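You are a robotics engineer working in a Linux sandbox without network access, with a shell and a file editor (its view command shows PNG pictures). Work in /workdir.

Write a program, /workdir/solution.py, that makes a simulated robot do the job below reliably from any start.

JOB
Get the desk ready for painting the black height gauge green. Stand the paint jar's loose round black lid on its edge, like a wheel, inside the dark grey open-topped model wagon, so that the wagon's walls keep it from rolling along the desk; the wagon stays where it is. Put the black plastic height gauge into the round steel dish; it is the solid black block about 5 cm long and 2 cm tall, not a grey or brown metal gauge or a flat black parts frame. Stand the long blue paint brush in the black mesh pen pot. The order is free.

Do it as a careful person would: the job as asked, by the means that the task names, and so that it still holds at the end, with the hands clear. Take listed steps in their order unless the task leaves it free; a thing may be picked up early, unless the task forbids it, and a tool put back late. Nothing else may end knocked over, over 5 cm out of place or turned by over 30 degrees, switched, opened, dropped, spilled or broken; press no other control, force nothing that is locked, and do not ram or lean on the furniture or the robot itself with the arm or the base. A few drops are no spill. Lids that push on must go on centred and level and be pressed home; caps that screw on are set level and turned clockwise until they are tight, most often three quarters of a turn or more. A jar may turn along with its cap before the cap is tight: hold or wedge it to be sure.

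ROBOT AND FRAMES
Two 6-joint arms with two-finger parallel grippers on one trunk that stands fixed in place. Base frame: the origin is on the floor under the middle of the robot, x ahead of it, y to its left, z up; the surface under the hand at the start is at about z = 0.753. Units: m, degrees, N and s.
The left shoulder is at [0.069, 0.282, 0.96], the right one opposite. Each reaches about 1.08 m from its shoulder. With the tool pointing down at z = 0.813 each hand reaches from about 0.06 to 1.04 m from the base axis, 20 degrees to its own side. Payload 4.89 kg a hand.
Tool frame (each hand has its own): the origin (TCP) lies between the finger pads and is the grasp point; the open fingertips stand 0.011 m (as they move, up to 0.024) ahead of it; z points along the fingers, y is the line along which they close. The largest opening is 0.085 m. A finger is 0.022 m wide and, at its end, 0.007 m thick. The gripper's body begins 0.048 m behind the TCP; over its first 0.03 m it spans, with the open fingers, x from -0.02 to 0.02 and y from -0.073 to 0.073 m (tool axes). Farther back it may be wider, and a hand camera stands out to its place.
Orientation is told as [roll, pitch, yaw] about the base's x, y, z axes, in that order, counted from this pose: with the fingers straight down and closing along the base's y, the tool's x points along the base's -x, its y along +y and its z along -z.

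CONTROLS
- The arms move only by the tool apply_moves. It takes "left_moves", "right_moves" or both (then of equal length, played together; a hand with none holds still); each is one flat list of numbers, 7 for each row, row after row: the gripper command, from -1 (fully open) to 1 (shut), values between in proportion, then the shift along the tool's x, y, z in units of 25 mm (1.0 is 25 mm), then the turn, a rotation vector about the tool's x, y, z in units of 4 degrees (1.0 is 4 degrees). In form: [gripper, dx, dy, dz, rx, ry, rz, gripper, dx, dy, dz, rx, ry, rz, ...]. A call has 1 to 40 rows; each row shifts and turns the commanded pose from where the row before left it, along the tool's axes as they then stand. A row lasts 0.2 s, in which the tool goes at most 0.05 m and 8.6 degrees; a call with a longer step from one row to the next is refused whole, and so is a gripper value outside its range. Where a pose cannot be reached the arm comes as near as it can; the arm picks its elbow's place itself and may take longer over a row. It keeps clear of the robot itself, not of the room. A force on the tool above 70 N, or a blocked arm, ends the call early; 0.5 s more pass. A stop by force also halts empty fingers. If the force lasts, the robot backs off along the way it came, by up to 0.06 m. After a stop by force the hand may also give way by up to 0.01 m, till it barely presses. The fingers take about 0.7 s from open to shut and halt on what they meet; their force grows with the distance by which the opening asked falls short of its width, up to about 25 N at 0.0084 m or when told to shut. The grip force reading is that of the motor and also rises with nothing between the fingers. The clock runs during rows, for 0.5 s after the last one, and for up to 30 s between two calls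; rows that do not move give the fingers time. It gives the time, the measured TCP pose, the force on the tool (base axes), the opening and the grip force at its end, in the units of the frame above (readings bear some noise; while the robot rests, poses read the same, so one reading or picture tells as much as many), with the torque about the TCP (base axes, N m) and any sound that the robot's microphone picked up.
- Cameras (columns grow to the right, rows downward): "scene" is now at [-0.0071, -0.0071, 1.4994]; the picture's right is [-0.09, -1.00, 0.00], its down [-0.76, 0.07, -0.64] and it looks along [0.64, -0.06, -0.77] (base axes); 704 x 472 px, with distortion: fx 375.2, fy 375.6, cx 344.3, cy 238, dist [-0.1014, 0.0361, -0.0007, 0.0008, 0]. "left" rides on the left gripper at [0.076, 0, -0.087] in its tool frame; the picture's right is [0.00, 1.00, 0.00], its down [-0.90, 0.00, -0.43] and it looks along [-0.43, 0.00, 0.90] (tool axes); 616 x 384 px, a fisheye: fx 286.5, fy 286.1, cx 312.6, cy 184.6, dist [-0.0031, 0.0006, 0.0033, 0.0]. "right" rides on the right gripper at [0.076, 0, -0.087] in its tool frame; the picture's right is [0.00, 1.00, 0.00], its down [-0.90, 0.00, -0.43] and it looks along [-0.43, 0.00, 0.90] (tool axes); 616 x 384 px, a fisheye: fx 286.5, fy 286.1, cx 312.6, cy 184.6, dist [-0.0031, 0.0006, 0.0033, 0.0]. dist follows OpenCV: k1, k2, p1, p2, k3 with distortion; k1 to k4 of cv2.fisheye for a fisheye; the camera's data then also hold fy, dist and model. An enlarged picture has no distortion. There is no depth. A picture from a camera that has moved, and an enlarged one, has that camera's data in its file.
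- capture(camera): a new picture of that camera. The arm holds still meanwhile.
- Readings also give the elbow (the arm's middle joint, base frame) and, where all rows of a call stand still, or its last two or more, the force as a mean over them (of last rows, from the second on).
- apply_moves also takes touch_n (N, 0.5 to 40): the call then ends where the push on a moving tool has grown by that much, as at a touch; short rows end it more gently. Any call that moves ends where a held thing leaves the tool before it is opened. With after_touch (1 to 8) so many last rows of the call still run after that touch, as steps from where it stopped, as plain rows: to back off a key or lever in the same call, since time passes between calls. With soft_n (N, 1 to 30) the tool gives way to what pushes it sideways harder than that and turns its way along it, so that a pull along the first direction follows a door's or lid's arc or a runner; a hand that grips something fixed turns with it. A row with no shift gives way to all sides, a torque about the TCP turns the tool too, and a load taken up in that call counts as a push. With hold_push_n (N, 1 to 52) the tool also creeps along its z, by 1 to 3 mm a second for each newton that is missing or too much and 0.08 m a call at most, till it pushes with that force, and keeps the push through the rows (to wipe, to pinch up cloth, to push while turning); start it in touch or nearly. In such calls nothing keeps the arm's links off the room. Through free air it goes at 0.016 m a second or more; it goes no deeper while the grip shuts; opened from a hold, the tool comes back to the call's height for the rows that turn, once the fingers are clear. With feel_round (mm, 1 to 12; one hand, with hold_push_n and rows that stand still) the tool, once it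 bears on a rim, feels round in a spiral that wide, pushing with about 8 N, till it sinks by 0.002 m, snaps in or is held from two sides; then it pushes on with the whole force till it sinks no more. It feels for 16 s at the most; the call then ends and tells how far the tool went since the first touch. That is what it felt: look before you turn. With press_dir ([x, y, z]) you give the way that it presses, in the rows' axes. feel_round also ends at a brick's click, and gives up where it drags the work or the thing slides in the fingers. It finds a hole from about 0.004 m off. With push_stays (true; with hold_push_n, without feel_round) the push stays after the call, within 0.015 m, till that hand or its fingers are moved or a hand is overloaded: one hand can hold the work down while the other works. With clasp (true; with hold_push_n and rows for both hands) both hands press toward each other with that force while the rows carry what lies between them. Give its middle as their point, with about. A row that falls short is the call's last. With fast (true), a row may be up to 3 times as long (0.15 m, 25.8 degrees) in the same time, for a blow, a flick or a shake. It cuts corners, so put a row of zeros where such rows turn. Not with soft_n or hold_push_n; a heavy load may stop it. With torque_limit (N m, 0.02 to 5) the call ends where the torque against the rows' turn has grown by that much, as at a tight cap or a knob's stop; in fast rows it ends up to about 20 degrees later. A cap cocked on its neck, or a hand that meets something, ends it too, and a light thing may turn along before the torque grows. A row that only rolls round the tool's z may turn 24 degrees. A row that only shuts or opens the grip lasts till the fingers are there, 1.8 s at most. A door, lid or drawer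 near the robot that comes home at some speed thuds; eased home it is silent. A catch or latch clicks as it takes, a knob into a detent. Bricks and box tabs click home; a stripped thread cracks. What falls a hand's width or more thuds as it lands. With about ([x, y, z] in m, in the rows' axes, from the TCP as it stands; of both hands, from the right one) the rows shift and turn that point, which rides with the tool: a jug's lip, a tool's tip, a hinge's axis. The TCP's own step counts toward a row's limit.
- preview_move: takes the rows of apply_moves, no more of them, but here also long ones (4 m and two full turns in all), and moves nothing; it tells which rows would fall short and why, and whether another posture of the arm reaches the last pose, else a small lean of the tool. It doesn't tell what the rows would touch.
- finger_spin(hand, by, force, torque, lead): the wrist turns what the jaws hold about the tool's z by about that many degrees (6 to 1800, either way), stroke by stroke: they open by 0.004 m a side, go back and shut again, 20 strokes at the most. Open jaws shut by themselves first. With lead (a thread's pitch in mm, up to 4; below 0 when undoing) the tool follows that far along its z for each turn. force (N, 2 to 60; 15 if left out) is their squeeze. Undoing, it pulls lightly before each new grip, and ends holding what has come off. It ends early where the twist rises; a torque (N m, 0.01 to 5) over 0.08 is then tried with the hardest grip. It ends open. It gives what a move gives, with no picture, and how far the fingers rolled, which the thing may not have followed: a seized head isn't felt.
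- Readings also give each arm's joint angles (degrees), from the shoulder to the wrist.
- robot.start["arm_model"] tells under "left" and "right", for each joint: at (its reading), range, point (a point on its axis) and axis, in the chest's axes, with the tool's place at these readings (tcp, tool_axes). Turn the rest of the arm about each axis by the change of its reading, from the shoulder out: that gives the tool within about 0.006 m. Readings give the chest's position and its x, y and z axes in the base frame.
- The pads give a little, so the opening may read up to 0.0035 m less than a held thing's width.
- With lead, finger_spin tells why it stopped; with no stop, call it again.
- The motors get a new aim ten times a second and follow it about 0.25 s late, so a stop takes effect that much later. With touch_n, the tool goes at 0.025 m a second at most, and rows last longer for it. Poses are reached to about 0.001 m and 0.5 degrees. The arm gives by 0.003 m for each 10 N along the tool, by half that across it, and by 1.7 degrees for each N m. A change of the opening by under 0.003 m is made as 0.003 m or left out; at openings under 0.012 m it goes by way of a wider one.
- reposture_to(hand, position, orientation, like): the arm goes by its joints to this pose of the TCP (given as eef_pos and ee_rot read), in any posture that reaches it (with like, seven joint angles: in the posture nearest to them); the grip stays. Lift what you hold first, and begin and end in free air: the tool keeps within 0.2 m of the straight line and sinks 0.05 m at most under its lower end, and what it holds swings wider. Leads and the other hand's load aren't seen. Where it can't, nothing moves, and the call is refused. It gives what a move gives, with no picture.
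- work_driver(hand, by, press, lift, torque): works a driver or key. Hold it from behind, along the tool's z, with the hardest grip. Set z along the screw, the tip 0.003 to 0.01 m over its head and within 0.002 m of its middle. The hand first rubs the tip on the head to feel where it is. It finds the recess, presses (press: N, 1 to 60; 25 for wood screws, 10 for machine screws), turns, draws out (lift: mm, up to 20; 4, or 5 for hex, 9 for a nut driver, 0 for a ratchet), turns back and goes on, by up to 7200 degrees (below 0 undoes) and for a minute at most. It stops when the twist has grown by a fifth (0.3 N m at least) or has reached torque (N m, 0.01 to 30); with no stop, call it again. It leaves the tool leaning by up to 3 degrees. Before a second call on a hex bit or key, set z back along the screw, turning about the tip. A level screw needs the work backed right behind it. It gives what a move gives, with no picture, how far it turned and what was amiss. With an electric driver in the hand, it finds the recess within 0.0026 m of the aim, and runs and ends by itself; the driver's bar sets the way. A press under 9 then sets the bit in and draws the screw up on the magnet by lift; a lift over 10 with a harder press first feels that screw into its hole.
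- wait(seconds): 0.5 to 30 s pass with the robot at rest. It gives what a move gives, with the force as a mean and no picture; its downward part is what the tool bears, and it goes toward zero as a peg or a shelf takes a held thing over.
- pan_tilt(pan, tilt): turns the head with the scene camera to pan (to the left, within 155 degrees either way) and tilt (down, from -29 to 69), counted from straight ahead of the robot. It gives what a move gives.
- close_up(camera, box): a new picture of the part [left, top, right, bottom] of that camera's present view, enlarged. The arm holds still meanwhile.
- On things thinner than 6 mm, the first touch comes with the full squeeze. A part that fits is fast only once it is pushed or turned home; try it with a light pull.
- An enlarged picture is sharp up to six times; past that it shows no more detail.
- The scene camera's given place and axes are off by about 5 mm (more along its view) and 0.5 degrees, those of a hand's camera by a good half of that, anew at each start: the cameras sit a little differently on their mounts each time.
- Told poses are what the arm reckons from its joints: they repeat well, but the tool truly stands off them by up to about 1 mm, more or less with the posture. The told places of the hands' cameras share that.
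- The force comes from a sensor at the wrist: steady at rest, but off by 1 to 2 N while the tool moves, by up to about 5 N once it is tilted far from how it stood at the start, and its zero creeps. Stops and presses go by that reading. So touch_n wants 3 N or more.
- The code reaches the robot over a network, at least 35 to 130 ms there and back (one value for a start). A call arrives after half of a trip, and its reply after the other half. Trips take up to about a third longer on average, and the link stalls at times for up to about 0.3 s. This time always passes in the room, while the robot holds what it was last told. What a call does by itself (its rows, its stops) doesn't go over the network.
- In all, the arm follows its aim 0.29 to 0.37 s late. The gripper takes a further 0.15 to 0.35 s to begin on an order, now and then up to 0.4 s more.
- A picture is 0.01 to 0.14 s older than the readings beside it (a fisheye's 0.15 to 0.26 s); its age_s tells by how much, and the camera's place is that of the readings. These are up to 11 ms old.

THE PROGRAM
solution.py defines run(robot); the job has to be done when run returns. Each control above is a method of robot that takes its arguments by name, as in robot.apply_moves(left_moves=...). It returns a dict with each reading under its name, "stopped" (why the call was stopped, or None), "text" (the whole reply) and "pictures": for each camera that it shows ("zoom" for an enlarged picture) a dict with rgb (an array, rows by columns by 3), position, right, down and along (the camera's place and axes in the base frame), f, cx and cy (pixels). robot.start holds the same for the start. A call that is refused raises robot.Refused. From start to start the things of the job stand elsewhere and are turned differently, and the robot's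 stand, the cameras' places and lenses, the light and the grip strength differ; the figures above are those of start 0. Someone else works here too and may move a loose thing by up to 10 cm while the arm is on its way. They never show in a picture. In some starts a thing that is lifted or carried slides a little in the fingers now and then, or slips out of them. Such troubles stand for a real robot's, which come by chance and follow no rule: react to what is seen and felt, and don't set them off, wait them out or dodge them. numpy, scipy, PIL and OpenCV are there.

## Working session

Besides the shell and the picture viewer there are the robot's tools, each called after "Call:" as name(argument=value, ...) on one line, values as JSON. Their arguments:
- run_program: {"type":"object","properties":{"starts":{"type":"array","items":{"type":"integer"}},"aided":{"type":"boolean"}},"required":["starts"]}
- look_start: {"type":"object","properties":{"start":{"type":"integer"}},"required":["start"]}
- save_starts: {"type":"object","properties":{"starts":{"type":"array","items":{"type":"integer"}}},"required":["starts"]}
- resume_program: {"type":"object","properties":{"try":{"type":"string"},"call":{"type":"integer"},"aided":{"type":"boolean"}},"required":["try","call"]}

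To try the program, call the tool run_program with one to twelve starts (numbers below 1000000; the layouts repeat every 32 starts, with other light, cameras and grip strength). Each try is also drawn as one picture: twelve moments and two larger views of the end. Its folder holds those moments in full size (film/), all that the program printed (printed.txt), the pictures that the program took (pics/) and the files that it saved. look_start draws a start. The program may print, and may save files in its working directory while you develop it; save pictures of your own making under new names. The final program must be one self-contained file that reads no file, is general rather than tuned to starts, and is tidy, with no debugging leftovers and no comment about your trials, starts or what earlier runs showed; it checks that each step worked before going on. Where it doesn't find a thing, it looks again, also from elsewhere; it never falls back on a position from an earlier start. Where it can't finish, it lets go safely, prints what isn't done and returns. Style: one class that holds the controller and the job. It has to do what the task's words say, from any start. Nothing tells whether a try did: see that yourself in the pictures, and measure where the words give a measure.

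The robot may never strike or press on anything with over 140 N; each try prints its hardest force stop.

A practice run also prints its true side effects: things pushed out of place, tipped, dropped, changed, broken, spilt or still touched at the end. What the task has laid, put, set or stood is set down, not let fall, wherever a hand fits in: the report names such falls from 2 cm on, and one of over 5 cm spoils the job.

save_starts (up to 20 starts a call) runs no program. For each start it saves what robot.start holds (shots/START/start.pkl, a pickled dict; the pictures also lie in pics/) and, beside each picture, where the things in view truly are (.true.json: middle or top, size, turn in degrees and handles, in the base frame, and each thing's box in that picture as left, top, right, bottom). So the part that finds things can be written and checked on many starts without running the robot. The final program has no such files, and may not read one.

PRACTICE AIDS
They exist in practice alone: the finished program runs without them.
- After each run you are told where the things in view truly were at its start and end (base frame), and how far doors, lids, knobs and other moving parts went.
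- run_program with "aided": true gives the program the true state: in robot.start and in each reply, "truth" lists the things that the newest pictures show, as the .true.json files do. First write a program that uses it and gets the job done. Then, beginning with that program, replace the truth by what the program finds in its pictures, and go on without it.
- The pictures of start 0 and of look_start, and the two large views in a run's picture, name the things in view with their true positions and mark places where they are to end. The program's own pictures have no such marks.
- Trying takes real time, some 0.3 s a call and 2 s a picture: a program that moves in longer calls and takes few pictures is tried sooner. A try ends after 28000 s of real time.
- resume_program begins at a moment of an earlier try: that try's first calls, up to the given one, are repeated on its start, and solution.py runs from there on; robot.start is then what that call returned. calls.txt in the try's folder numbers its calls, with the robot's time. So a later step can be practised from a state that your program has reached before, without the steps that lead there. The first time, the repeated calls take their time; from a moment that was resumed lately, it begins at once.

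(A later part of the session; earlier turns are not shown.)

Call:
run_program(starts=[20,21,22,23,24,25,26,27,28,29,30,31])

```text
start 20: the program ran to its end; ended at 453 s after 393 calls; force stops 0; side effects: none; picture: runs/023_start20/film.png
truly, at the start (base frame, m): green paint lid middle [0.382, 0.0, 0.755], turned -90.0 degrees; open wagon floor top [0.556, -0.001, 0.765], turned 55.0 degrees; black height gauge middle [0.786, 0.192, 0.763], turned 85.0 degrees; dish top [0.46, -0.488, 0.764], turned 0.0 degrees; art brush middle [0.437, 0.185, 0.755], turned 163.0 degrees; pen pot middle [0.503, 0.353, 0.799], turned -51.0 degrees; tweezers middle [0.703, 0.234, 0.757], turned -58.0 degrees; tweezers leg middle [0.705, 0.239, 0.757], turned to -0.0 degrees (shut 0.0, open 5.0); green paint jar middle [0.403, -0.24, 0.77], turned 139.0 degrees; open wagon middle [0.556, -0.001, 0.767], turned 55.0 degrees; zip bag middle [0.813, -0.102, 0.754], its own corners [[0.786, -0.079, 0.753], [0.794, -0.131, 0.754], [0.839, -0.124, 0.754], [0.832, -0.073, 0.753]], 100% lying open; leaflet bag middle [0.832, -0.119, 0.753], its own corners [[0.792, -0.077, 0.753], [0.787, -0.155, 0.753], [0.871, -0.16, 0.753], [0.876, -0.083, 0.753]], 100% lying open; studded height gauge middle [0.766, -0.016, 0.759], turned -82.0 degrees; model shunter middle [0.71, -0.535, 0.794], turned -90.0 degrees; sprue offcut middle [0.45, -0.476, 0.765], turned 20.0 degrees; steel parts dish middle [0.46, -0.488, 0.771], turned 0.0 degrees
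truly, at the end (base frame, m): green paint lid middle [0.558, 0.0, 0.781], turned -125.0 degrees; open wagon floor top [0.556, -0.001, 0.765], turned 55.0 degrees; black height gauge middle [0.786, 0.192, 0.763], turned 85.0 degrees; dish top [0.46, -0.488, 0.764], turned 0.0 degrees; art brush middle [0.508, 0.324, 0.846], turned -80.0 degrees; pen pot middle [0.503, 0.353, 0.799], turned -51.0 degrees; sprue offcut middle [0.45, -0.476, 0.765], turned 20.0 degrees; steel parts dish middle [0.46, -0.488, 0.771], turned 0.0 degrees; sprue offcut middle [0.468, -0.5, 0.765], turned 35.0 degrees
truly, parts that move: tweezers leg turns from 0 (shut) to 5 (open) degrees: -0 at the start, -0 to -0 on the way, -0 at the end; speed knob turns from 0 (shut) to 270 (open) degrees: 0 at the start, 0 to 0 on the way, 0 at the end; direction slider slides from 0 (shut) to 18 (open) mm: 18 at the start, 18 to 18 on the way, 18 at the end; throttle power key slides from 0 (shut) to 2 (open) mm: -0 at the start, -0 to -0 on the way, -0 at the end; ink pad lid turns from 0 (shut) to 178 (open) degrees: 178 at the start, 178 to 178 on the way, 178 at the end
Setback: there was no room for the fingers beside the gauge.
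Setback: there was no room for the fingers beside the gauge.
Setback: there was no room for the fingers beside the gauge.
Setback: there was no room for the fingers beside the gauge.
Setback: there was no room for the fingers beside the gauge.
Setback: there was no room for the fingers beside the gauge.
Setback: there was no room for the fingers beside the gauge.
Setback: there was no room for the fingers beside the gauge.
Setback: there was no room for the fingers beside the gauge.
Setback: there was no room for the fingers beside the gauge.
Setback: there was no room for the fingers beside the gauge.
Setback: there was no room for the fingers beside the gauge.
Not done: the gauge is not in the dish.

start 21: the program ran to its end; ended at 238 s after 171 calls; force stops 0; side effects: none; picture: runs/023_start21/film.png
truly, at the start (base frame, m): green paint lid middle [0.382, 0.0, 0.755], turned -90.0 degrees; open wagon floor top [0.547, -0.023, 0.765], turned 62.0 degrees; black height gauge middle [0.739, -0.132, 0.763], turned -82.0 degrees; dish top [0.532, -0.279, 0.764], turned -7.0 degrees; art brush middle [0.439, 0.069, 0.755], turned 15.0 degrees; pen pot middle [0.492, 0.288, 0.799], turned -80.0 degrees; model shunter middle [0.71, -0.535, 0.794], turned -90.0 degrees; speed knob middle [0.821, -0.562, 0.818], turned to 0.0 degrees (shut 0.0, open 270.0); sprue offcut middle [0.538, -0.292, 0.765], turned 28.0 degrees; steel parts dish middle [0.532, -0.279, 0.771], turned -7.0 degrees; sprue offcut middle [0.524, -0.266, 0.765], turned 13.0 degrees; tweezers middle [0.703, 0.234, 0.757], turned -58.0 degrees; tweezers leg middle [0.705, 0.239, 0.757], turned to -0.0 degrees (shut 0.0, open 5.0); direction slider middle [0.801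, -0.64, 0.815], slid to 0.018 (shut 0.0, open 0.018); keyboard forward arrow key middle [0.915, -0.287, 0.773], slid to -0.0 (shut 0.0, open 0.004); throttle power key middle [0.841, -0.63, 0.81], slid to -0.0 (shut 0.0, open 0.002)
truly, at the end (base frame, m): green paint lid middle [0.548, -0.023, 0.781], turned -117.0 degrees; open wagon floor top [0.547, -0.023, 0.765], turned 62.0 degrees; black height gauge middle [0.505, -0.3, 0.774], turned -60.0 degrees; dish top [0.532, -0.279, 0.764], turned -7.0 degrees; art brush middle [0.484, 0.259, 0.847], turned -102.0 degrees; pen pot middle [0.492, 0.288, 0.799], turned -80.0 degrees
truly, parts that move: speed knob turns from 0 (shut) to 270 (open) degrees: 0 at the start, 0 to 0 on the way, 0 at the end; tweezers leg turns from 0 (shut) to 5 (open) degrees: -0 at the start, -0 to -0 on the way, -0 at the end; direction slider slides from 0 (shut) to 18 (open) mm: 18 at the start, 18 to 18 on the way, 18 at the end; keyboard forward arrow key slides from 0 (shut) to 4 (open) mm: -0 at the start, -0 to -0 on the way, -0 at the end; throttle power key slides from 0 (shut) to 2 (open) mm: -0 at the start, -0 to -0 on the way, -0 at the end; keyboard down arrow key slides from 0 (shut) to 4 (open) mm: -0 at the start, -0 to -0 on the way, -0 at the end; keyboard back arrow key slides from 0 (shut) to 4 (open) mm: -0 at the start, -0 to -0 on the way, -0 at the end; keyboard fn key slides from 0 (shut) to 4 (open) mm: -0 at the start, -0 to -0 on the way, -0 at the end
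Setback: the left hand stopped: stopped in row 13 (left hand): the held thing left the tool; the commanded pose is now the measured one.
The lid stands in the wagon, the gauge lies in the dish and the brush stands in the pot.

start 22: the program ran to its end; ended at 221 s after 164 calls; force stops 0; side effects: none; picture: runs/023_start22/film.png
truly, at the start (base frame, m): green paint lid middle [0.382, 0.05, 0.755], turned -90.0 degrees; open wagon floor top [0.622, 0.073, 0.765], turned -92.0 degrees; black height gauge middle [0.709, -0.185, 0.763], turned -127.0 degrees; dish top [0.556, -0.318, 0.764], turned 62.0 degrees; art brush middle [0.44, 0.218, 0.755], turned -20.0 degrees; pen pot middle [0.447, 0.446, 0.799], turned 53.0 degrees; steel parts dish middle [0.556, -0.318, 0.771], turned 62.0 degrees; model shunter middle [0.71, -0.485, 0.794], turned -90.0 degrees; desk lamp head middle [0.966, 0.229, 1.17], turned to -0.0 degrees (shut -25.0, open 50.0); tweezers middle [0.703, 0.284, 0.757], turned -58.0 degrees; green paint jar middle [0.491, 0.009, 0.77], turned 29.0 degrees; tweezers leg middle [0.705, 0.289, 0.757], turned to -0.0 degrees (shut 0.0, open 5.0); speed knob middle [0.821, -0.512, 0.818], turned to 0.0 degrees (shut 0.0, open 270.0)
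truly, at the end (base frame, m): green paint lid middle [0.622, 0.075, 0.781], turned 88.0 degrees; open wagon floor top [0.622, 0.073, 0.765], turned -92.0 degrees; black height gauge middle [0.552, -0.292, 0.774], turned -166.0 degrees; dish top [0.556, -0.318, 0.764], turned 62.0 degrees; art brush middle [0.459, 0.418, 0.847], turned -72.0 degrees; pen pot middle [0.447, 0.446, 0.799], turned 53.0 degrees
truly, parts that move: desk lamp head turns from -25 (shut) to 50 (open) degrees: -0 at the start, -0 to -0 on the way, -0 at the end; tweezers leg turns from 0 (shut) to 5 (open) degrees: -0 at the start, -0 to -0 on the way, -0 at the end; speed knob turns from 0 (shut) to 270 (open) degrees: 0 at the start, 0 to 0 on the way, 0 at the end; keyboard second ctrl key slides from 0 (shut) to 4 (open) mm: -0 at the start, -0 to -0 on the way, -0 at the end; keyboard menu key slides from 0 (shut) to 4 (open) mm: -0 at the start, -0 to -0 on the way, -0 at the end; keyboard back arrow key slides from 0 (shut) to 4 (open) mm: -0 at the start, -0 to -0 on the way, -0 at the end; keyboard down arrow key slides from 0 (shut) to 4 (open) mm: -0 at the start, -0 to -0 on the way, -0 at the end; keyboard fn key slides from 0 (shut) to 4 (open) mm: -0 at the start, -0 to -0 on the way, -0 at the end
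The lid stands in the wagon, the gauge lies in the dish and the brush stands in the pot.

start 23: the program ran to its end; ended at 213 s after 154 calls; force stops 0; side effects: none; picture: runs/023_start23/film.png
truly, at the start (base frame, m): green paint lid middle [0.382, 0.05, 0.755], turned -90.0 degrees; open wagon floor top [0.463, 0.086, 0.765], turned 51.0 degrees; black height gauge middle [0.682, 0.001, 0.763], turned 97.0 degrees; dish top [0.563, -0.305, 0.764], turned 56.0 degrees; art brush middle [0.539, 0.473, 0.755], turned -56.0 degrees; pen pot middle [0.492, 0.235, 0.799], turned -7.0 degrees; steel parts dish middle [0.563, -0.305, 0.771], turned 56.0 degrees; green paint jar middle [0.532, -0.018, 0.77], turned -128.0 degrees; model shunter middle [0.71, -0.485, 0.794], turned -90.0 degrees; zip bag middle [0.813, -0.052, 0.754], its own corners [[0.786, -0.029, 0.753], [0.794, -0.081, 0.754], [0.839, -0.074, 0.754], [0.832, -0.023, 0.753]], 100% lying open; leaflet bag middle [0.832, -0.069, 0.753], its own corners [[0.792, -0.027, 0.753], [0.787, -0.105, 0.753], [0.871, -0.11, 0.753], [0.876, -0.033, 0.753]], 100% lying open; studded height gauge middle [0.766, 0.034, 0.759], turned -82.0 degrees; keyboard forward arrow key middle [0.915, -0.237, 0.773], slid to -0.0 (shut 0.0, open 0.004); keyboard down arrow key middle [0.917, -0.218, 0.773], slid to -0.0 (shut 0.0, open 0.004); keyboard back arrow key middle [0.919, -0.199, 0.773], slid to -0.0 (shut 0.0, open 0.004); keyboard second ctrl key middle [0.921, -0.173, 0.773], slid to -0.0 (shut 0.0, open 0.004)
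truly, at the end (base frame, m): green paint lid middle [0.461, 0.082, 0.781], turned 52.0 degrees; open wagon floor top [0.463, 0.086, 0.765], turned 51.0 degrees; black height gauge middle [0.557, -0.28, 0.774], turned -165.0 degrees; dish top [0.563, -0.305, 0.764], turned 56.0 degrees; art brush middle [0.488, 0.205, 0.847], turned -90.0 degrees; pen pot middle [0.492, 0.235, 0.799], turned -7.0 degrees
truly, parts that move: keyboard forward arrow key slides from 0 (shut) to 4 (open) mm: -0 at the start, -0 to -0 on the way, -0 at the end; keyboard down arrow key slides from 0 (shut) to 4 (open) mm: -0 at the start, -0 to -0 on the way, -0 at the end; keyboard back arrow key slides from 0 (shut) to 4 (open) mm: -0 at the start, -0 to -0 on the way, -0 at the end; keyboard second ctrl key slides from 0 (shut) to 4 (open) mm: -0 at the start, -0 to -0 on the way, -0 at the end; tweezers leg turns from 0 (shut) to 5 (open) degrees: -0 at the start, -0 to -0 on the way, -0 at the end; speed knob turns from 0 (shut) to 270 (open) degrees: 0 at the start, 0 to 0 on the way, 0 at the end; model shunter axle turns from 0 (shut) to 360 (open) degrees: 0 at the start, 0 to 0 on the way, 0 at the end; ink pad lid turns from 0 (shut) to 178 (open) degrees: 178 at the start, 178 to 178 on the way, 178 at the end
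The lid stands in the wagon, the gauge lies in the dish and the brush stands in the pot.

start 24: the program ran to its end; ended at 270 s after 188 calls; force stops 0; side effects: none; picture: runs/023_start24/film.png
truly, at the start (base frame, m): green paint lid middle [0.382, 0.0, 0.755], turned -90.0 degrees; open wagon floor top [0.442, -0.108, 0.765], turned -120.0 degrees; black height gauge middle [0.743, -0.152, 0.763], turned -57.0 degrees; dish top [0.51, -0.42, 0.764], turned -99.0 degrees; art brush middle [0.439, 0.146, 0.755], turned 6.0 degrees; pen pot middle [0.592, 0.534, 0.799], turned 78.0 degrees; green paint jar middle [0.446, -0.278, 0.77], turned 84.0 degrees; tweezers middle [0.703, 0.234, 0.757], turned -58.0 degrees; tweezers leg middle [0.705, 0.239, 0.757], turned to -0.0 degrees (shut 0.0, open 5.0); open wagon middle [0.442, -0.108, 0.767], turned -120.0 degrees; cross screwdriver middle [0.82, 0.41, 0.765], turned -4.0 degrees; steel parts dish middle [0.51, -0.42, 0.771], turned -99.0 degrees; pencil middle [0.86, 0.375, 0.754], turned 1.0 degrees; small screwdriver middle [0.74, 0.555, 0.754], turned 28.0 degrees; blister pack middle [0.843, 0.119, 0.756], turned -96.0 degrees; rubber stamp middle [0.585, 0.64, 0.788], turned -90.0 degrees
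truly, at the end (base frame, m): green paint lid middle [0.443, -0.107, 0.781], turned -121.0 degrees; open wagon floor top [0.442, -0.108, 0.765], turned -120.0 degrees; black height gauge middle [0.526, -0.441, 0.774], turned 30.0 degrees; dish top [0.51, -0.42, 0.764], turned -99.0 degrees; art brush middle [0.601, 0.506, 0.846], turned -70.0 degrees; pen pot middle [0.592, 0.534, 0.799], turned 78.0 degrees; steel parts dish middle [0.51, -0.42, 0.771], turned -99.0 degrees
truly, parts that move: tweezers leg turns from 0 (shut) to 5 (open) degrees: -0 at the start, -0 to -0 on the way, -0 at the end; keyboard menu key slides from 0 (shut) to 4 (open) mm: -0 at the start, -0 to -0 on the way, -0 at the end; keyboard fn key slides from 0 (shut) to 4 (open) mm: -0 at the start, -0 to -0 on the way, -0 at the end; keyboard second ctrl key slides from 0 (shut) to 4 (open) mm: -0 at the start, -0 to -0 on the way, -0 at the end; keyboard second alt key slides from 0 (shut) to 4 (open) mm: -0 at the start, -0 to -0 on the way, -0 at the end; keyboard back arrow key slides from 0 (shut) to 4 (open) mm: -0 at the start, -0 to -0 on the way, -0 at the end; keyboard down arrow key slides from 0 (shut) to 4 (open) mm: -0 at the start, -0 to -0 on the way, -0 at the end; speed knob turns from 0 (shut) to 270 (open) degrees: 0 at the start, 0 to 0 on the way, 0 at the end
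Setback: the brush is not where the head saw it.
The lid stands in the wagon, the gauge lies in the dish and the brush stands in the pot.

start 25: the program ran to its end; ended at 227 s after 156 calls; force stops 0; side effects: none; picture: runs/023_start25/film.png
truly, at the start (base frame, m): green paint lid middle [0.332, 0.0, 0.755], turned -90.0 degrees; open wagon floor top [0.543, 0.183, 0.765], turned -49.0 degrees; black height gauge middle [0.624, -0.118, 0.763], turned -171.0 degrees; dish top [0.385, -0.503, 0.764], turned -86.0 degrees; art brush middle [0.384, 0.166, 0.755], turned 27.0 degrees; pen pot middle [0.503, 0.324, 0.799], turned 162.0 degrees; open wagon middle [0.543, 0.183, 0.767], turned -49.0 degrees; desk lamp head middle [0.916, 0.179, 1.17], turned to -0.0 degrees (shut -25.0, open 50.0); tweezers middle [0.653, 0.234, 0.757], turned -58.0 degrees; tweezers leg middle [0.655, 0.239, 0.757], turned to -0.0 degrees (shut 0.0, open 5.0); green paint jar middle [0.498, -0.147, 0.77], turned -105.0 degrees; cross screwdriver middle [0.77, 0.41, 0.765], turned -4.0 degrees; blister pack middle [0.793, 0.119, 0.756], turned -96.0 degrees; scratched height gauge middle [0.695, 0.019, 0.759], turned 180.0 degrees
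truly, at the end (base frame, m): green paint lid middle [0.545, 0.181, 0.781], turned -50.0 degrees; open wagon floor top [0.543, 0.183, 0.765], turned -49.0 degrees; black height gauge middle [0.415, -0.517, 0.774], turned -120.0 degrees; dish top [0.385, -0.503, 0.764], turned -86.0 degrees; art brush middle [0.509, 0.295, 0.846], turned -78.0 degrees; pen pot middle [0.503, 0.324, 0.799], turned 162.0 degrees; sprue offcut middle [0.392, -0.489, 0.765], turned -69.0 degrees; steel parts dish middle [0.385, -0.503, 0.771], turned -86.0 degrees
truly, parts that move: desk lamp head turns from -25 (shut) to 50 (open) degrees: -0 at the start, -0 to -0 on the way, -0 at the end; tweezers leg turns from 0 (shut) to 5 (open) degrees: -0 at the start, -0 to -0 on the way, -0 at the end; open wagon axle turns from 0 (shut) to 360 (open) degrees: 1.6 at the start, 1.6 to 1.6 on the way, 1.6 at the end; open wagon axle turns from 0 (shut) to 360 (open) degrees: 1.6 at the start, 1.6 to 1.6 on the way, 1.6 at the end; speed knob turns from 0 (shut) to 270 (open) degrees: 0 at the start, 0 to 0 on the way, 0 at the end; direction slider slides from 0 (shut) to 18 (open) mm: 18 at the start, 18 to 18 on the way, 18 at the end; throttle power key slides from 0 (shut) to 2 (open) mm: -0 at the start, -0 to -0 on the way, -0 at the end; ink pad lid turns from 0 (shut) to 178 (open) degrees: 178 at the start, 178 to 178 on the way, 178 at the end
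The lid stands in the wagon, the gauge lies in the dish and the brush stands in the pot.

start 26: the program ran to its end; ended at 221 s after 152 calls; force stops 0; side effects: none; picture: runs/023_start26/film.png
truly, at the start (base frame, m): green paint lid middle [0.432, -0.05, 0.755], turned -90.0 degrees; open wagon floor top [0.612, 0.167, 0.765], turned 169.0 degrees; black height gauge middle [0.826, -0.245, 0.763], turned -46.0 degrees; dish top [0.519, -0.25, 0.764], turned 134.0 degrees; art brush middle [0.436, 0.35, 0.755], turned 80.0 degrees; pen pot middle [0.47, 0.131, 0.799], turned -11.0 degrees; steel parts dish middle [0.519, -0.25, 0.771], turned 134.0 degrees; green paint jar middle [0.534, -0.089, 0.77], turned -85.0 degrees; open wagon middle [0.612, 0.167, 0.767], turned 169.0 degrees
truly, at the end (base frame, m): green paint lid middle [0.613, 0.167, 0.781], turned -11.0 degrees; open wagon floor top [0.612, 0.167, 0.765], turned 169.0 degrees; black height gauge middle [0.49, -0.243, 0.774], turned -105.0 degrees; dish top [0.519, -0.25, 0.764], turned 134.0 degrees; art brush middle [0.464, 0.102, 0.846], turned -101.0 degrees; pen pot middle [0.47, 0.131, 0.799], turned -11.0 degrees
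truly, parts that move: tweezers leg turns from 0 (shut) to 5 (open) degrees: -0 at the start, -0 to -0 on the way, -0 at the end; keyboard second ctrl key slides from 0 (shut) to 4 (open) mm: -0 at the start, -0 to -0 on the way, -0 at the end; keyboard back arrow key slides from 0 (shut) to 4 (open) mm: -0 at the start, -0 to -0 on the way, -0 at the end; keyboard menu key slides from 0 (shut) to 4 (open) mm: -0 at the start, -0 to -0 on the way, -0 at the end; keyboard down arrow key slides from 0 (shut) to 4 (open) mm: -0 at the start, -0 to -0 on the way, -0 at the end; keyboard forward arrow key slides from 0 (shut) to 4 (open) mm: -0 at the start, -0 to -0 on the way, -0 at the end; keyboard fn key slides from 0 (shut) to 4 (open) mm: -0 at the start, -0 to -0 on the way, -0 at the end; keyboard second shift key slides from 0 (shut) to 4 (open) mm: -0 at the start, -0 to -0 on the way, -0 at the end
The lid stands in the wagon, the gauge lies in the dish and the brush stands in the pot.

start 27: the program ran to its end; ended at 214 s after 154 calls; force stops 0; side effects: none; picture: runs/023_start27/film.png
truly, at the start (base frame, m): green paint lid middle [0.432, 0.05, 0.755], turned -90.0 degrees; open wagon floor top [0.592, 0.029, 0.765], turned -144.0 degrees; black height gauge middle [0.707, 0.111, 0.763], turned 3.0 degrees; dish top [0.493, -0.387, 0.764], turned -145.0 degrees; art brush middle [0.651, 0.325, 0.755], turned 99.0 degrees; pen pot middle [0.483, 0.426, 0.799], turned 13.0 degrees; green paint jar middle [0.468, -0.202, 0.77], turned -59.0 degrees; tweezers middle [0.753, 0.284, 0.757], turned -58.0 degrees; tweezers leg middle [0.755, 0.289, 0.757], turned to -0.0 degrees (shut 0.0, open 5.0); open wagon middle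 [0.592, 0.029, 0.767], turned -144.0 degrees; cross screwdriver middle [0.87, 0.46, 0.765], turned -4.0 degrees; small screwdriver middle [0.79, 0.605, 0.754], turned 28.0 degrees; steel parts dish middle [0.493, -0.387, 0.771], turned -145.0 degrees; rubber stamp middle [0.635, 0.69, 0.788], turned -90.0 degrees; pencil middle [0.91, 0.425, 0.754], turned 1.0 degrees
truly, at the end (base frame, m): green paint lid middle [0.594, 0.029, 0.781], turned -143.0 degrees; open wagon floor top [0.592, 0.029, 0.765], turned -144.0 degrees; black height gauge middle [0.503, -0.359, 0.774], turned -15.0 degrees; dish top [0.493, -0.387, 0.764], turned -145.0 degrees; art brush middle [0.489, 0.397, 0.847], turned -76.0 degrees; pen pot middle [0.483, 0.426, 0.799], turned 13.0 degrees; steel parts dish middle [0.493, -0.387, 0.771], turned -145.0 degrees
truly, parts that move: tweezers leg turns from 0 (shut) to 5 (open) degrees: -0 at the start, -0 to -0 on the way, -0 at the end; speed knob turns from 0 (shut) to 270 (open) degrees: 0 at the start, 0 to 0 on the way, 0 at the end; direction slider slides from 0 (shut) to 18 (open) mm: 18 at the start, 18 to 18 on the way, 18 at the end; throttle power key slides from 0 (shut) to 2 (open) mm: -0 at the start, -0 to -0 on the way, -0 at the end; ink pad lid turns from 0 (shut) to 178 (open) degrees: 178 at the start, 178 to 178 on the way, 178 at the end
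The lid stands in the wagon, the gauge lies in the dish and the brush stands in the pot.

start 28: the program ran to its end; ended at 351 s after 293 calls; force stops 0; side effects: none; picture: runs/023_start28/film.png
truly, at the start (base frame, m): green paint lid middle [0.382, 0.0, 0.755], turned -90.0 degrees; open wagon floor top [0.478, -0.05, 0.765], turned -104.0 degrees; black height gauge middle [0.733, -0.189, 0.763], turned 43.0 degrees; dish top [0.452, -0.323, 0.764], turned 178.0 degrees; art brush middle [0.528, 0.104, 0.755], turned 159.0 degrees; pen pot middle [0.406, 0.458, 0.799], turned -74.0 degrees; green paint jar middle [0.539, -0.214, 0.77], turned -165.0 degrees; sprue offcut middle [0.444, -0.311, 0.765], turned -147.0 degrees; steel parts dish middle [0.452, -0.323, 0.771], turned 178.0 degrees; tweezers middle [0.703, 0.234, 0.757], turned -58.0 degrees; tweezers leg middle [0.705, 0.239, 0.757], turned to -0.0 degrees (shut 0.0, open 5.0); open wagon middle [0.478, -0.05, 0.767], turned -104.0 degrees
truly, at the end (base frame, m): green paint lid middle [0.48, -0.051, 0.781], turned -104.0 degrees; open wagon floor top [0.478, -0.05, 0.765], turned -104.0 degrees; black height gauge middle [0.43, -0.337, 0.774], turned -60.0 degrees; dish top [0.452, -0.323, 0.764], turned 178.0 degrees; art brush middle [0.414, 0.429, 0.847], turned -68.0 degrees; pen pot middle [0.406, 0.458, 0.799], turned -74.0 degrees; sprue offcut middle [0.444, -0.311, 0.765], turned -147.0 degrees; steel parts dish middle [0.452, -0.323, 0.771], turned 178.0 degrees
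truly, parts that move: tweezers leg turns from 0 (shut) to 5 (open) degrees: -0 at the start, -0 to -0 on the way, -0 at the end; open wagon axle turns from 0 (shut) to 360 (open) degrees: -0 at the start, -0 to 0.6 on the way, 0.6 at the end; keyboard fn key slides from 0 (shut) to 4 (open) mm: -0 at the start, -0 to -0 on the way, -0 at the end; keyboard menu key slides from 0 (shut) to 4 (open) mm: -0 at the start, -0 to -0 on the way, -0 at the end; keyboard second alt key slides from 0 (shut) to 4 (open) mm: -0 at the start, -0 to -0 on the way, -0 at the end; keyboard second ctrl key slides from 0 (shut) to 4 (open) mm: -0 at the start, -0 to -0 on the way, -0 at the end; keyboard back arrow key slides from 0 (shut) to 4 (open) mm: -0 at the start, -0 to -0 on the way, -0 at the end; speed knob turns from 0 (shut) to 270 (open) degrees: 0 at the start, 0 to 0 on the way, 0 at the end
Setback: the right hand stopped: stopped in row 13 (right hand): the held thing left the tool; the commanded pose is now the measured one.
Setback: the gauge is not where the head saw it.
The lid stands in the wagon, the gauge lies in the dish and the brush stands in the pot.

start 29: the program ran to its end; ended at 454 s after 384 calls; force stops 0; side effects: none; picture: runs/023_start29/film.png
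truly, at the start (base frame, m): green paint lid middle [0.432, 0.0, 0.755], turned -90.0 degrees; open wagon floor top [0.607, -0.016, 0.765], turned 84.0 degrees; black height gauge middle [0.76, -0.143, 0.763], turned -17.0 degrees; dish top [0.549, -0.269, 0.764], turned -81.0 degrees; art brush middle [0.466, 0.209, 0.755], turned 112.0 degrees; pen pot middle [0.622, 0.415, 0.799], turned -151.0 degrees; tweezers middle [0.753, 0.234, 0.757], turned -58.0 degrees; tweezers leg middle [0.755, 0.239, 0.757], turned to -0.0 degrees (shut 0.0, open 5.0); steel parts dish middle [0.549, -0.269, 0.771], turned -81.0 degrees; green paint jar middle [0.485, -0.106, 0.77], turned -105.0 degrees; open wagon middle [0.607, -0.016, 0.767], turned 84.0 degrees
truly, at the end (base frame, m): green paint lid middle [0.607, -0.014, 0.781], turned -95.0 degrees; open wagon floor top [0.607, -0.016, 0.765], turned 84.0 degrees; black height gauge middle [0.525, -0.254, 0.774], turned 60.0 degrees; dish top [0.549, -0.269, 0.764], turned -81.0 degrees; art brush middle [0.621, 0.385, 0.847], turned -83.0 degrees; pen pot middle [0.622, 0.415, 0.799], turned -151.0 degrees
truly, parts that move: tweezers leg turns from 0 (shut) to 5 (open) degrees: -0 at the start, -0 to -0 on the way, -0 at the end; open wagon axle turns from 0 (shut) to 360 (open) degrees: 1.8 at the start, 1.8 to 1.8 on the way, 1.8 at the end; open wagon axle turns from 0 (shut) to 360 (open) degrees: 1.8 at the start, 1.8 to 1.8 on the way, 1.8 at the end; open wagon axle turns from 0 (shut) to 360 (open) degrees: 1.8 at the start, 1.8 to 1.8 on the way, 1.8 at the end; ink pad lid turns from 0 (shut) to 178 (open) degrees: 178 at the start, 178 to 178 on the way, 178 at the end; scale tare button slides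 from 0 (shut) to 2 (open) mm: -0 at the start, -0 to -0 on the way, -0 at the end; keyboard back arrow key slides from 0 (shut) to 4 (open) mm: -0 at the start, -0 to -0 on the way, -0 at the end; keyboard down arrow key slides from 0 (shut) to 4 (open) mm: -0 at the start, -0 to -0 on the way, -0 at the end
Setback: there was no room for the fingers beside the gauge.
Setback: there was no room for the fingers beside the gauge.
Setback: there was no room for the fingers beside the gauge.
Setback: there was no room for the fingers beside the gauge.
Setback: there was no room for the fingers beside the gauge.
Setback: there was no room for the fingers beside the gauge.
The lid stands in the wagon, the gauge lies in the dish and the brush stands in the pot.

start 30: the program ran to its end; ended at 202 s after 152 calls; force stops 0; side effects: none; picture: runs/023_start30/film.png
truly, at the start (base frame, m): green paint lid middle [0.432, -0.05, 0.755], turned -90.0 degrees; open wagon floor top [0.512, -0.097, 0.765], turned 97.0 degrees; black height gauge middle [0.716, -0.175, 0.763], turned 125.0 degrees; dish top [0.539, -0.527, 0.764], turned -63.0 degrees; art brush middle [0.527, 0.189, 0.755], turned -174.0 degrees; pen pot middle [0.614, 0.435, 0.799], turned -173.0 degrees; tweezers middle [0.753, 0.184, 0.757], turned -58.0 degrees; green paint jar middle [0.569, -0.3, 0.77], turned 103.0 degrees; tweezers leg middle [0.755, 0.189, 0.757], turned to -0.0 degrees (shut 0.0, open 5.0); open wagon middle [0.512, -0.097, 0.767], turned 97.0 degrees
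truly, at the end (base frame, m): green paint lid middle [0.511, -0.096, 0.781], turned 97.0 degrees; open wagon floor top [0.512, -0.097, 0.765], turned 97.0 degrees; black height gauge middle [0.56, -0.54, 0.774], turned 60.0 degrees; dish top [0.539, -0.527, 0.764], turned -63.0 degrees; art brush middle [0.618, 0.405, 0.846], turned -83.0 degrees; pen pot middle [0.614, 0.435, 0.799], turned -173.0 degrees
truly, parts that move: tweezers leg turns from 0 (shut) to 5 (open) degrees: -0 at the start, -0 to -0 on the way, -0 at the end; direction slider slides from 0 (shut) to 18 (open) mm: 18 at the start, 18 to 18 on the way, 18 at the end; speed knob turns from 0 (shut) to 270 (open) degrees: 0 at the start, 0 to 0 on the way, 0 at the end; throttle power key slides from 0 (shut) to 2 (open) mm: -0 at the start, -0 to -0 on the way, -0 at the end; keyboard forward arrow key slides from 0 (shut) to 4 (open) mm: -0 at the start, -0 to -0 on the way, -0 at the end; ink pad lid turns from 0 (shut) to 178 (open) degrees: 178 at the start, 178 to 178 on the way, 178 at the end; scale tare button slides from 0 (shut) to 2 (open) mm: -0 at the start, -0 to -0 on the way, -0 at the end
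The lid stands in the wagon, the gauge lies in the dish and the brush stands in the pot.

start 31: the program ran to its end; ended at 227 s after 180 calls; force stops 0; side effects: none; picture: runs/023_start31/film.png
truly, at the start (base frame, m): green paint lid middle [0.382, 0.05, 0.755], turned -90.0 degrees; open wagon floor top [0.513, 0.183, 0.765], turned 3.0 degrees; black height gauge middle [0.757, -0.165, 0.763], turned -36.0 degrees; dish top [0.475, -0.437, 0.764], turned 132.0 degrees; art brush middle [0.389, 0.266, 0.755], turned -82.0 degrees; pen pot middle [0.584, 0.46, 0.799], turned 2.0 degrees; green paint jar middle [0.579, -0.029, 0.77], turned 107.0 degrees; open wagon middle [0.513, 0.183, 0.767], turned 3.0 degrees; tweezers middle [0.703, 0.284, 0.757], turned -58.0 degrees; tweezers leg middle [0.705, 0.289, 0.757], turned to -0.0 degrees (shut 0.0, open 5.0); desk lamp head middle [0.966, 0.229, 1.17], turned to -0.0 degrees (shut -25.0, open 50.0); studded height gauge middle [0.766, 0.034, 0.759], turned -82.0 degrees
truly, at the end (base frame, m): green paint lid middle [0.512, 0.184, 0.781], turned 8.0 degrees; open wagon floor top [0.513, 0.183, 0.765], turned 3.0 degrees; black height gauge middle [0.449, -0.436, 0.774], turned -90.0 degrees; dish top [0.475, -0.437, 0.764], turned 132.0 degrees; art brush middle [0.588, 0.431, 0.847], turned -76.0 degrees; pen pot middle [0.584, 0.46, 0.799], turned 2.0 degrees; sprue offcut middle [0.479, -0.423, 0.765], turned 167.0 degrees; sprue offcut middle [0.473, -0.452, 0.765], turned 152.0 degrees; steel parts dish middle [0.475, -0.437, 0.771], turned 132.0 degrees
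truly, parts that move: tweezers leg turns from 0 (shut) to 5 (open) degrees: -0 at the start, -0 to -0 on the way, -0 at the end; desk lamp head turns from -25 (shut) to 50 (open) degrees: -0 at the start, -0 to -0 on the way, -0 at the end; keyboard back arrow key slides from 0 (shut) to 4 (open) mm: -0 at the start, -0 to -0 on the way, -0 at the end; keyboard down arrow key slides from 0 (shut) to 4 (open) mm: -0 at the start, -0 to -0 on the way, -0 at the end; keyboard second ctrl key slides from 0 (shut) to 4 (open) mm: -0 at the start, -0 to -0 on the way, -0 at the end; keyboard forward arrow key slides from 0 (shut) to 4 (open) mm: -0 at the start, -0 to -0 on the way, -0 at the end; keyboard menu key slides from 0 (shut) to 4 (open) mm: -0 at the start, -0 to -0 on the way, -0 at the end; keyboard fn key slides from 0 (shut) to 4 (open) mm: -0 at the start, -0 to -0 on the way, -0 at the end
Setback: the gauge is not where the head saw it.
The lid stands in the wagon, the gauge lies in the dish and the brush stands in the pot.
```

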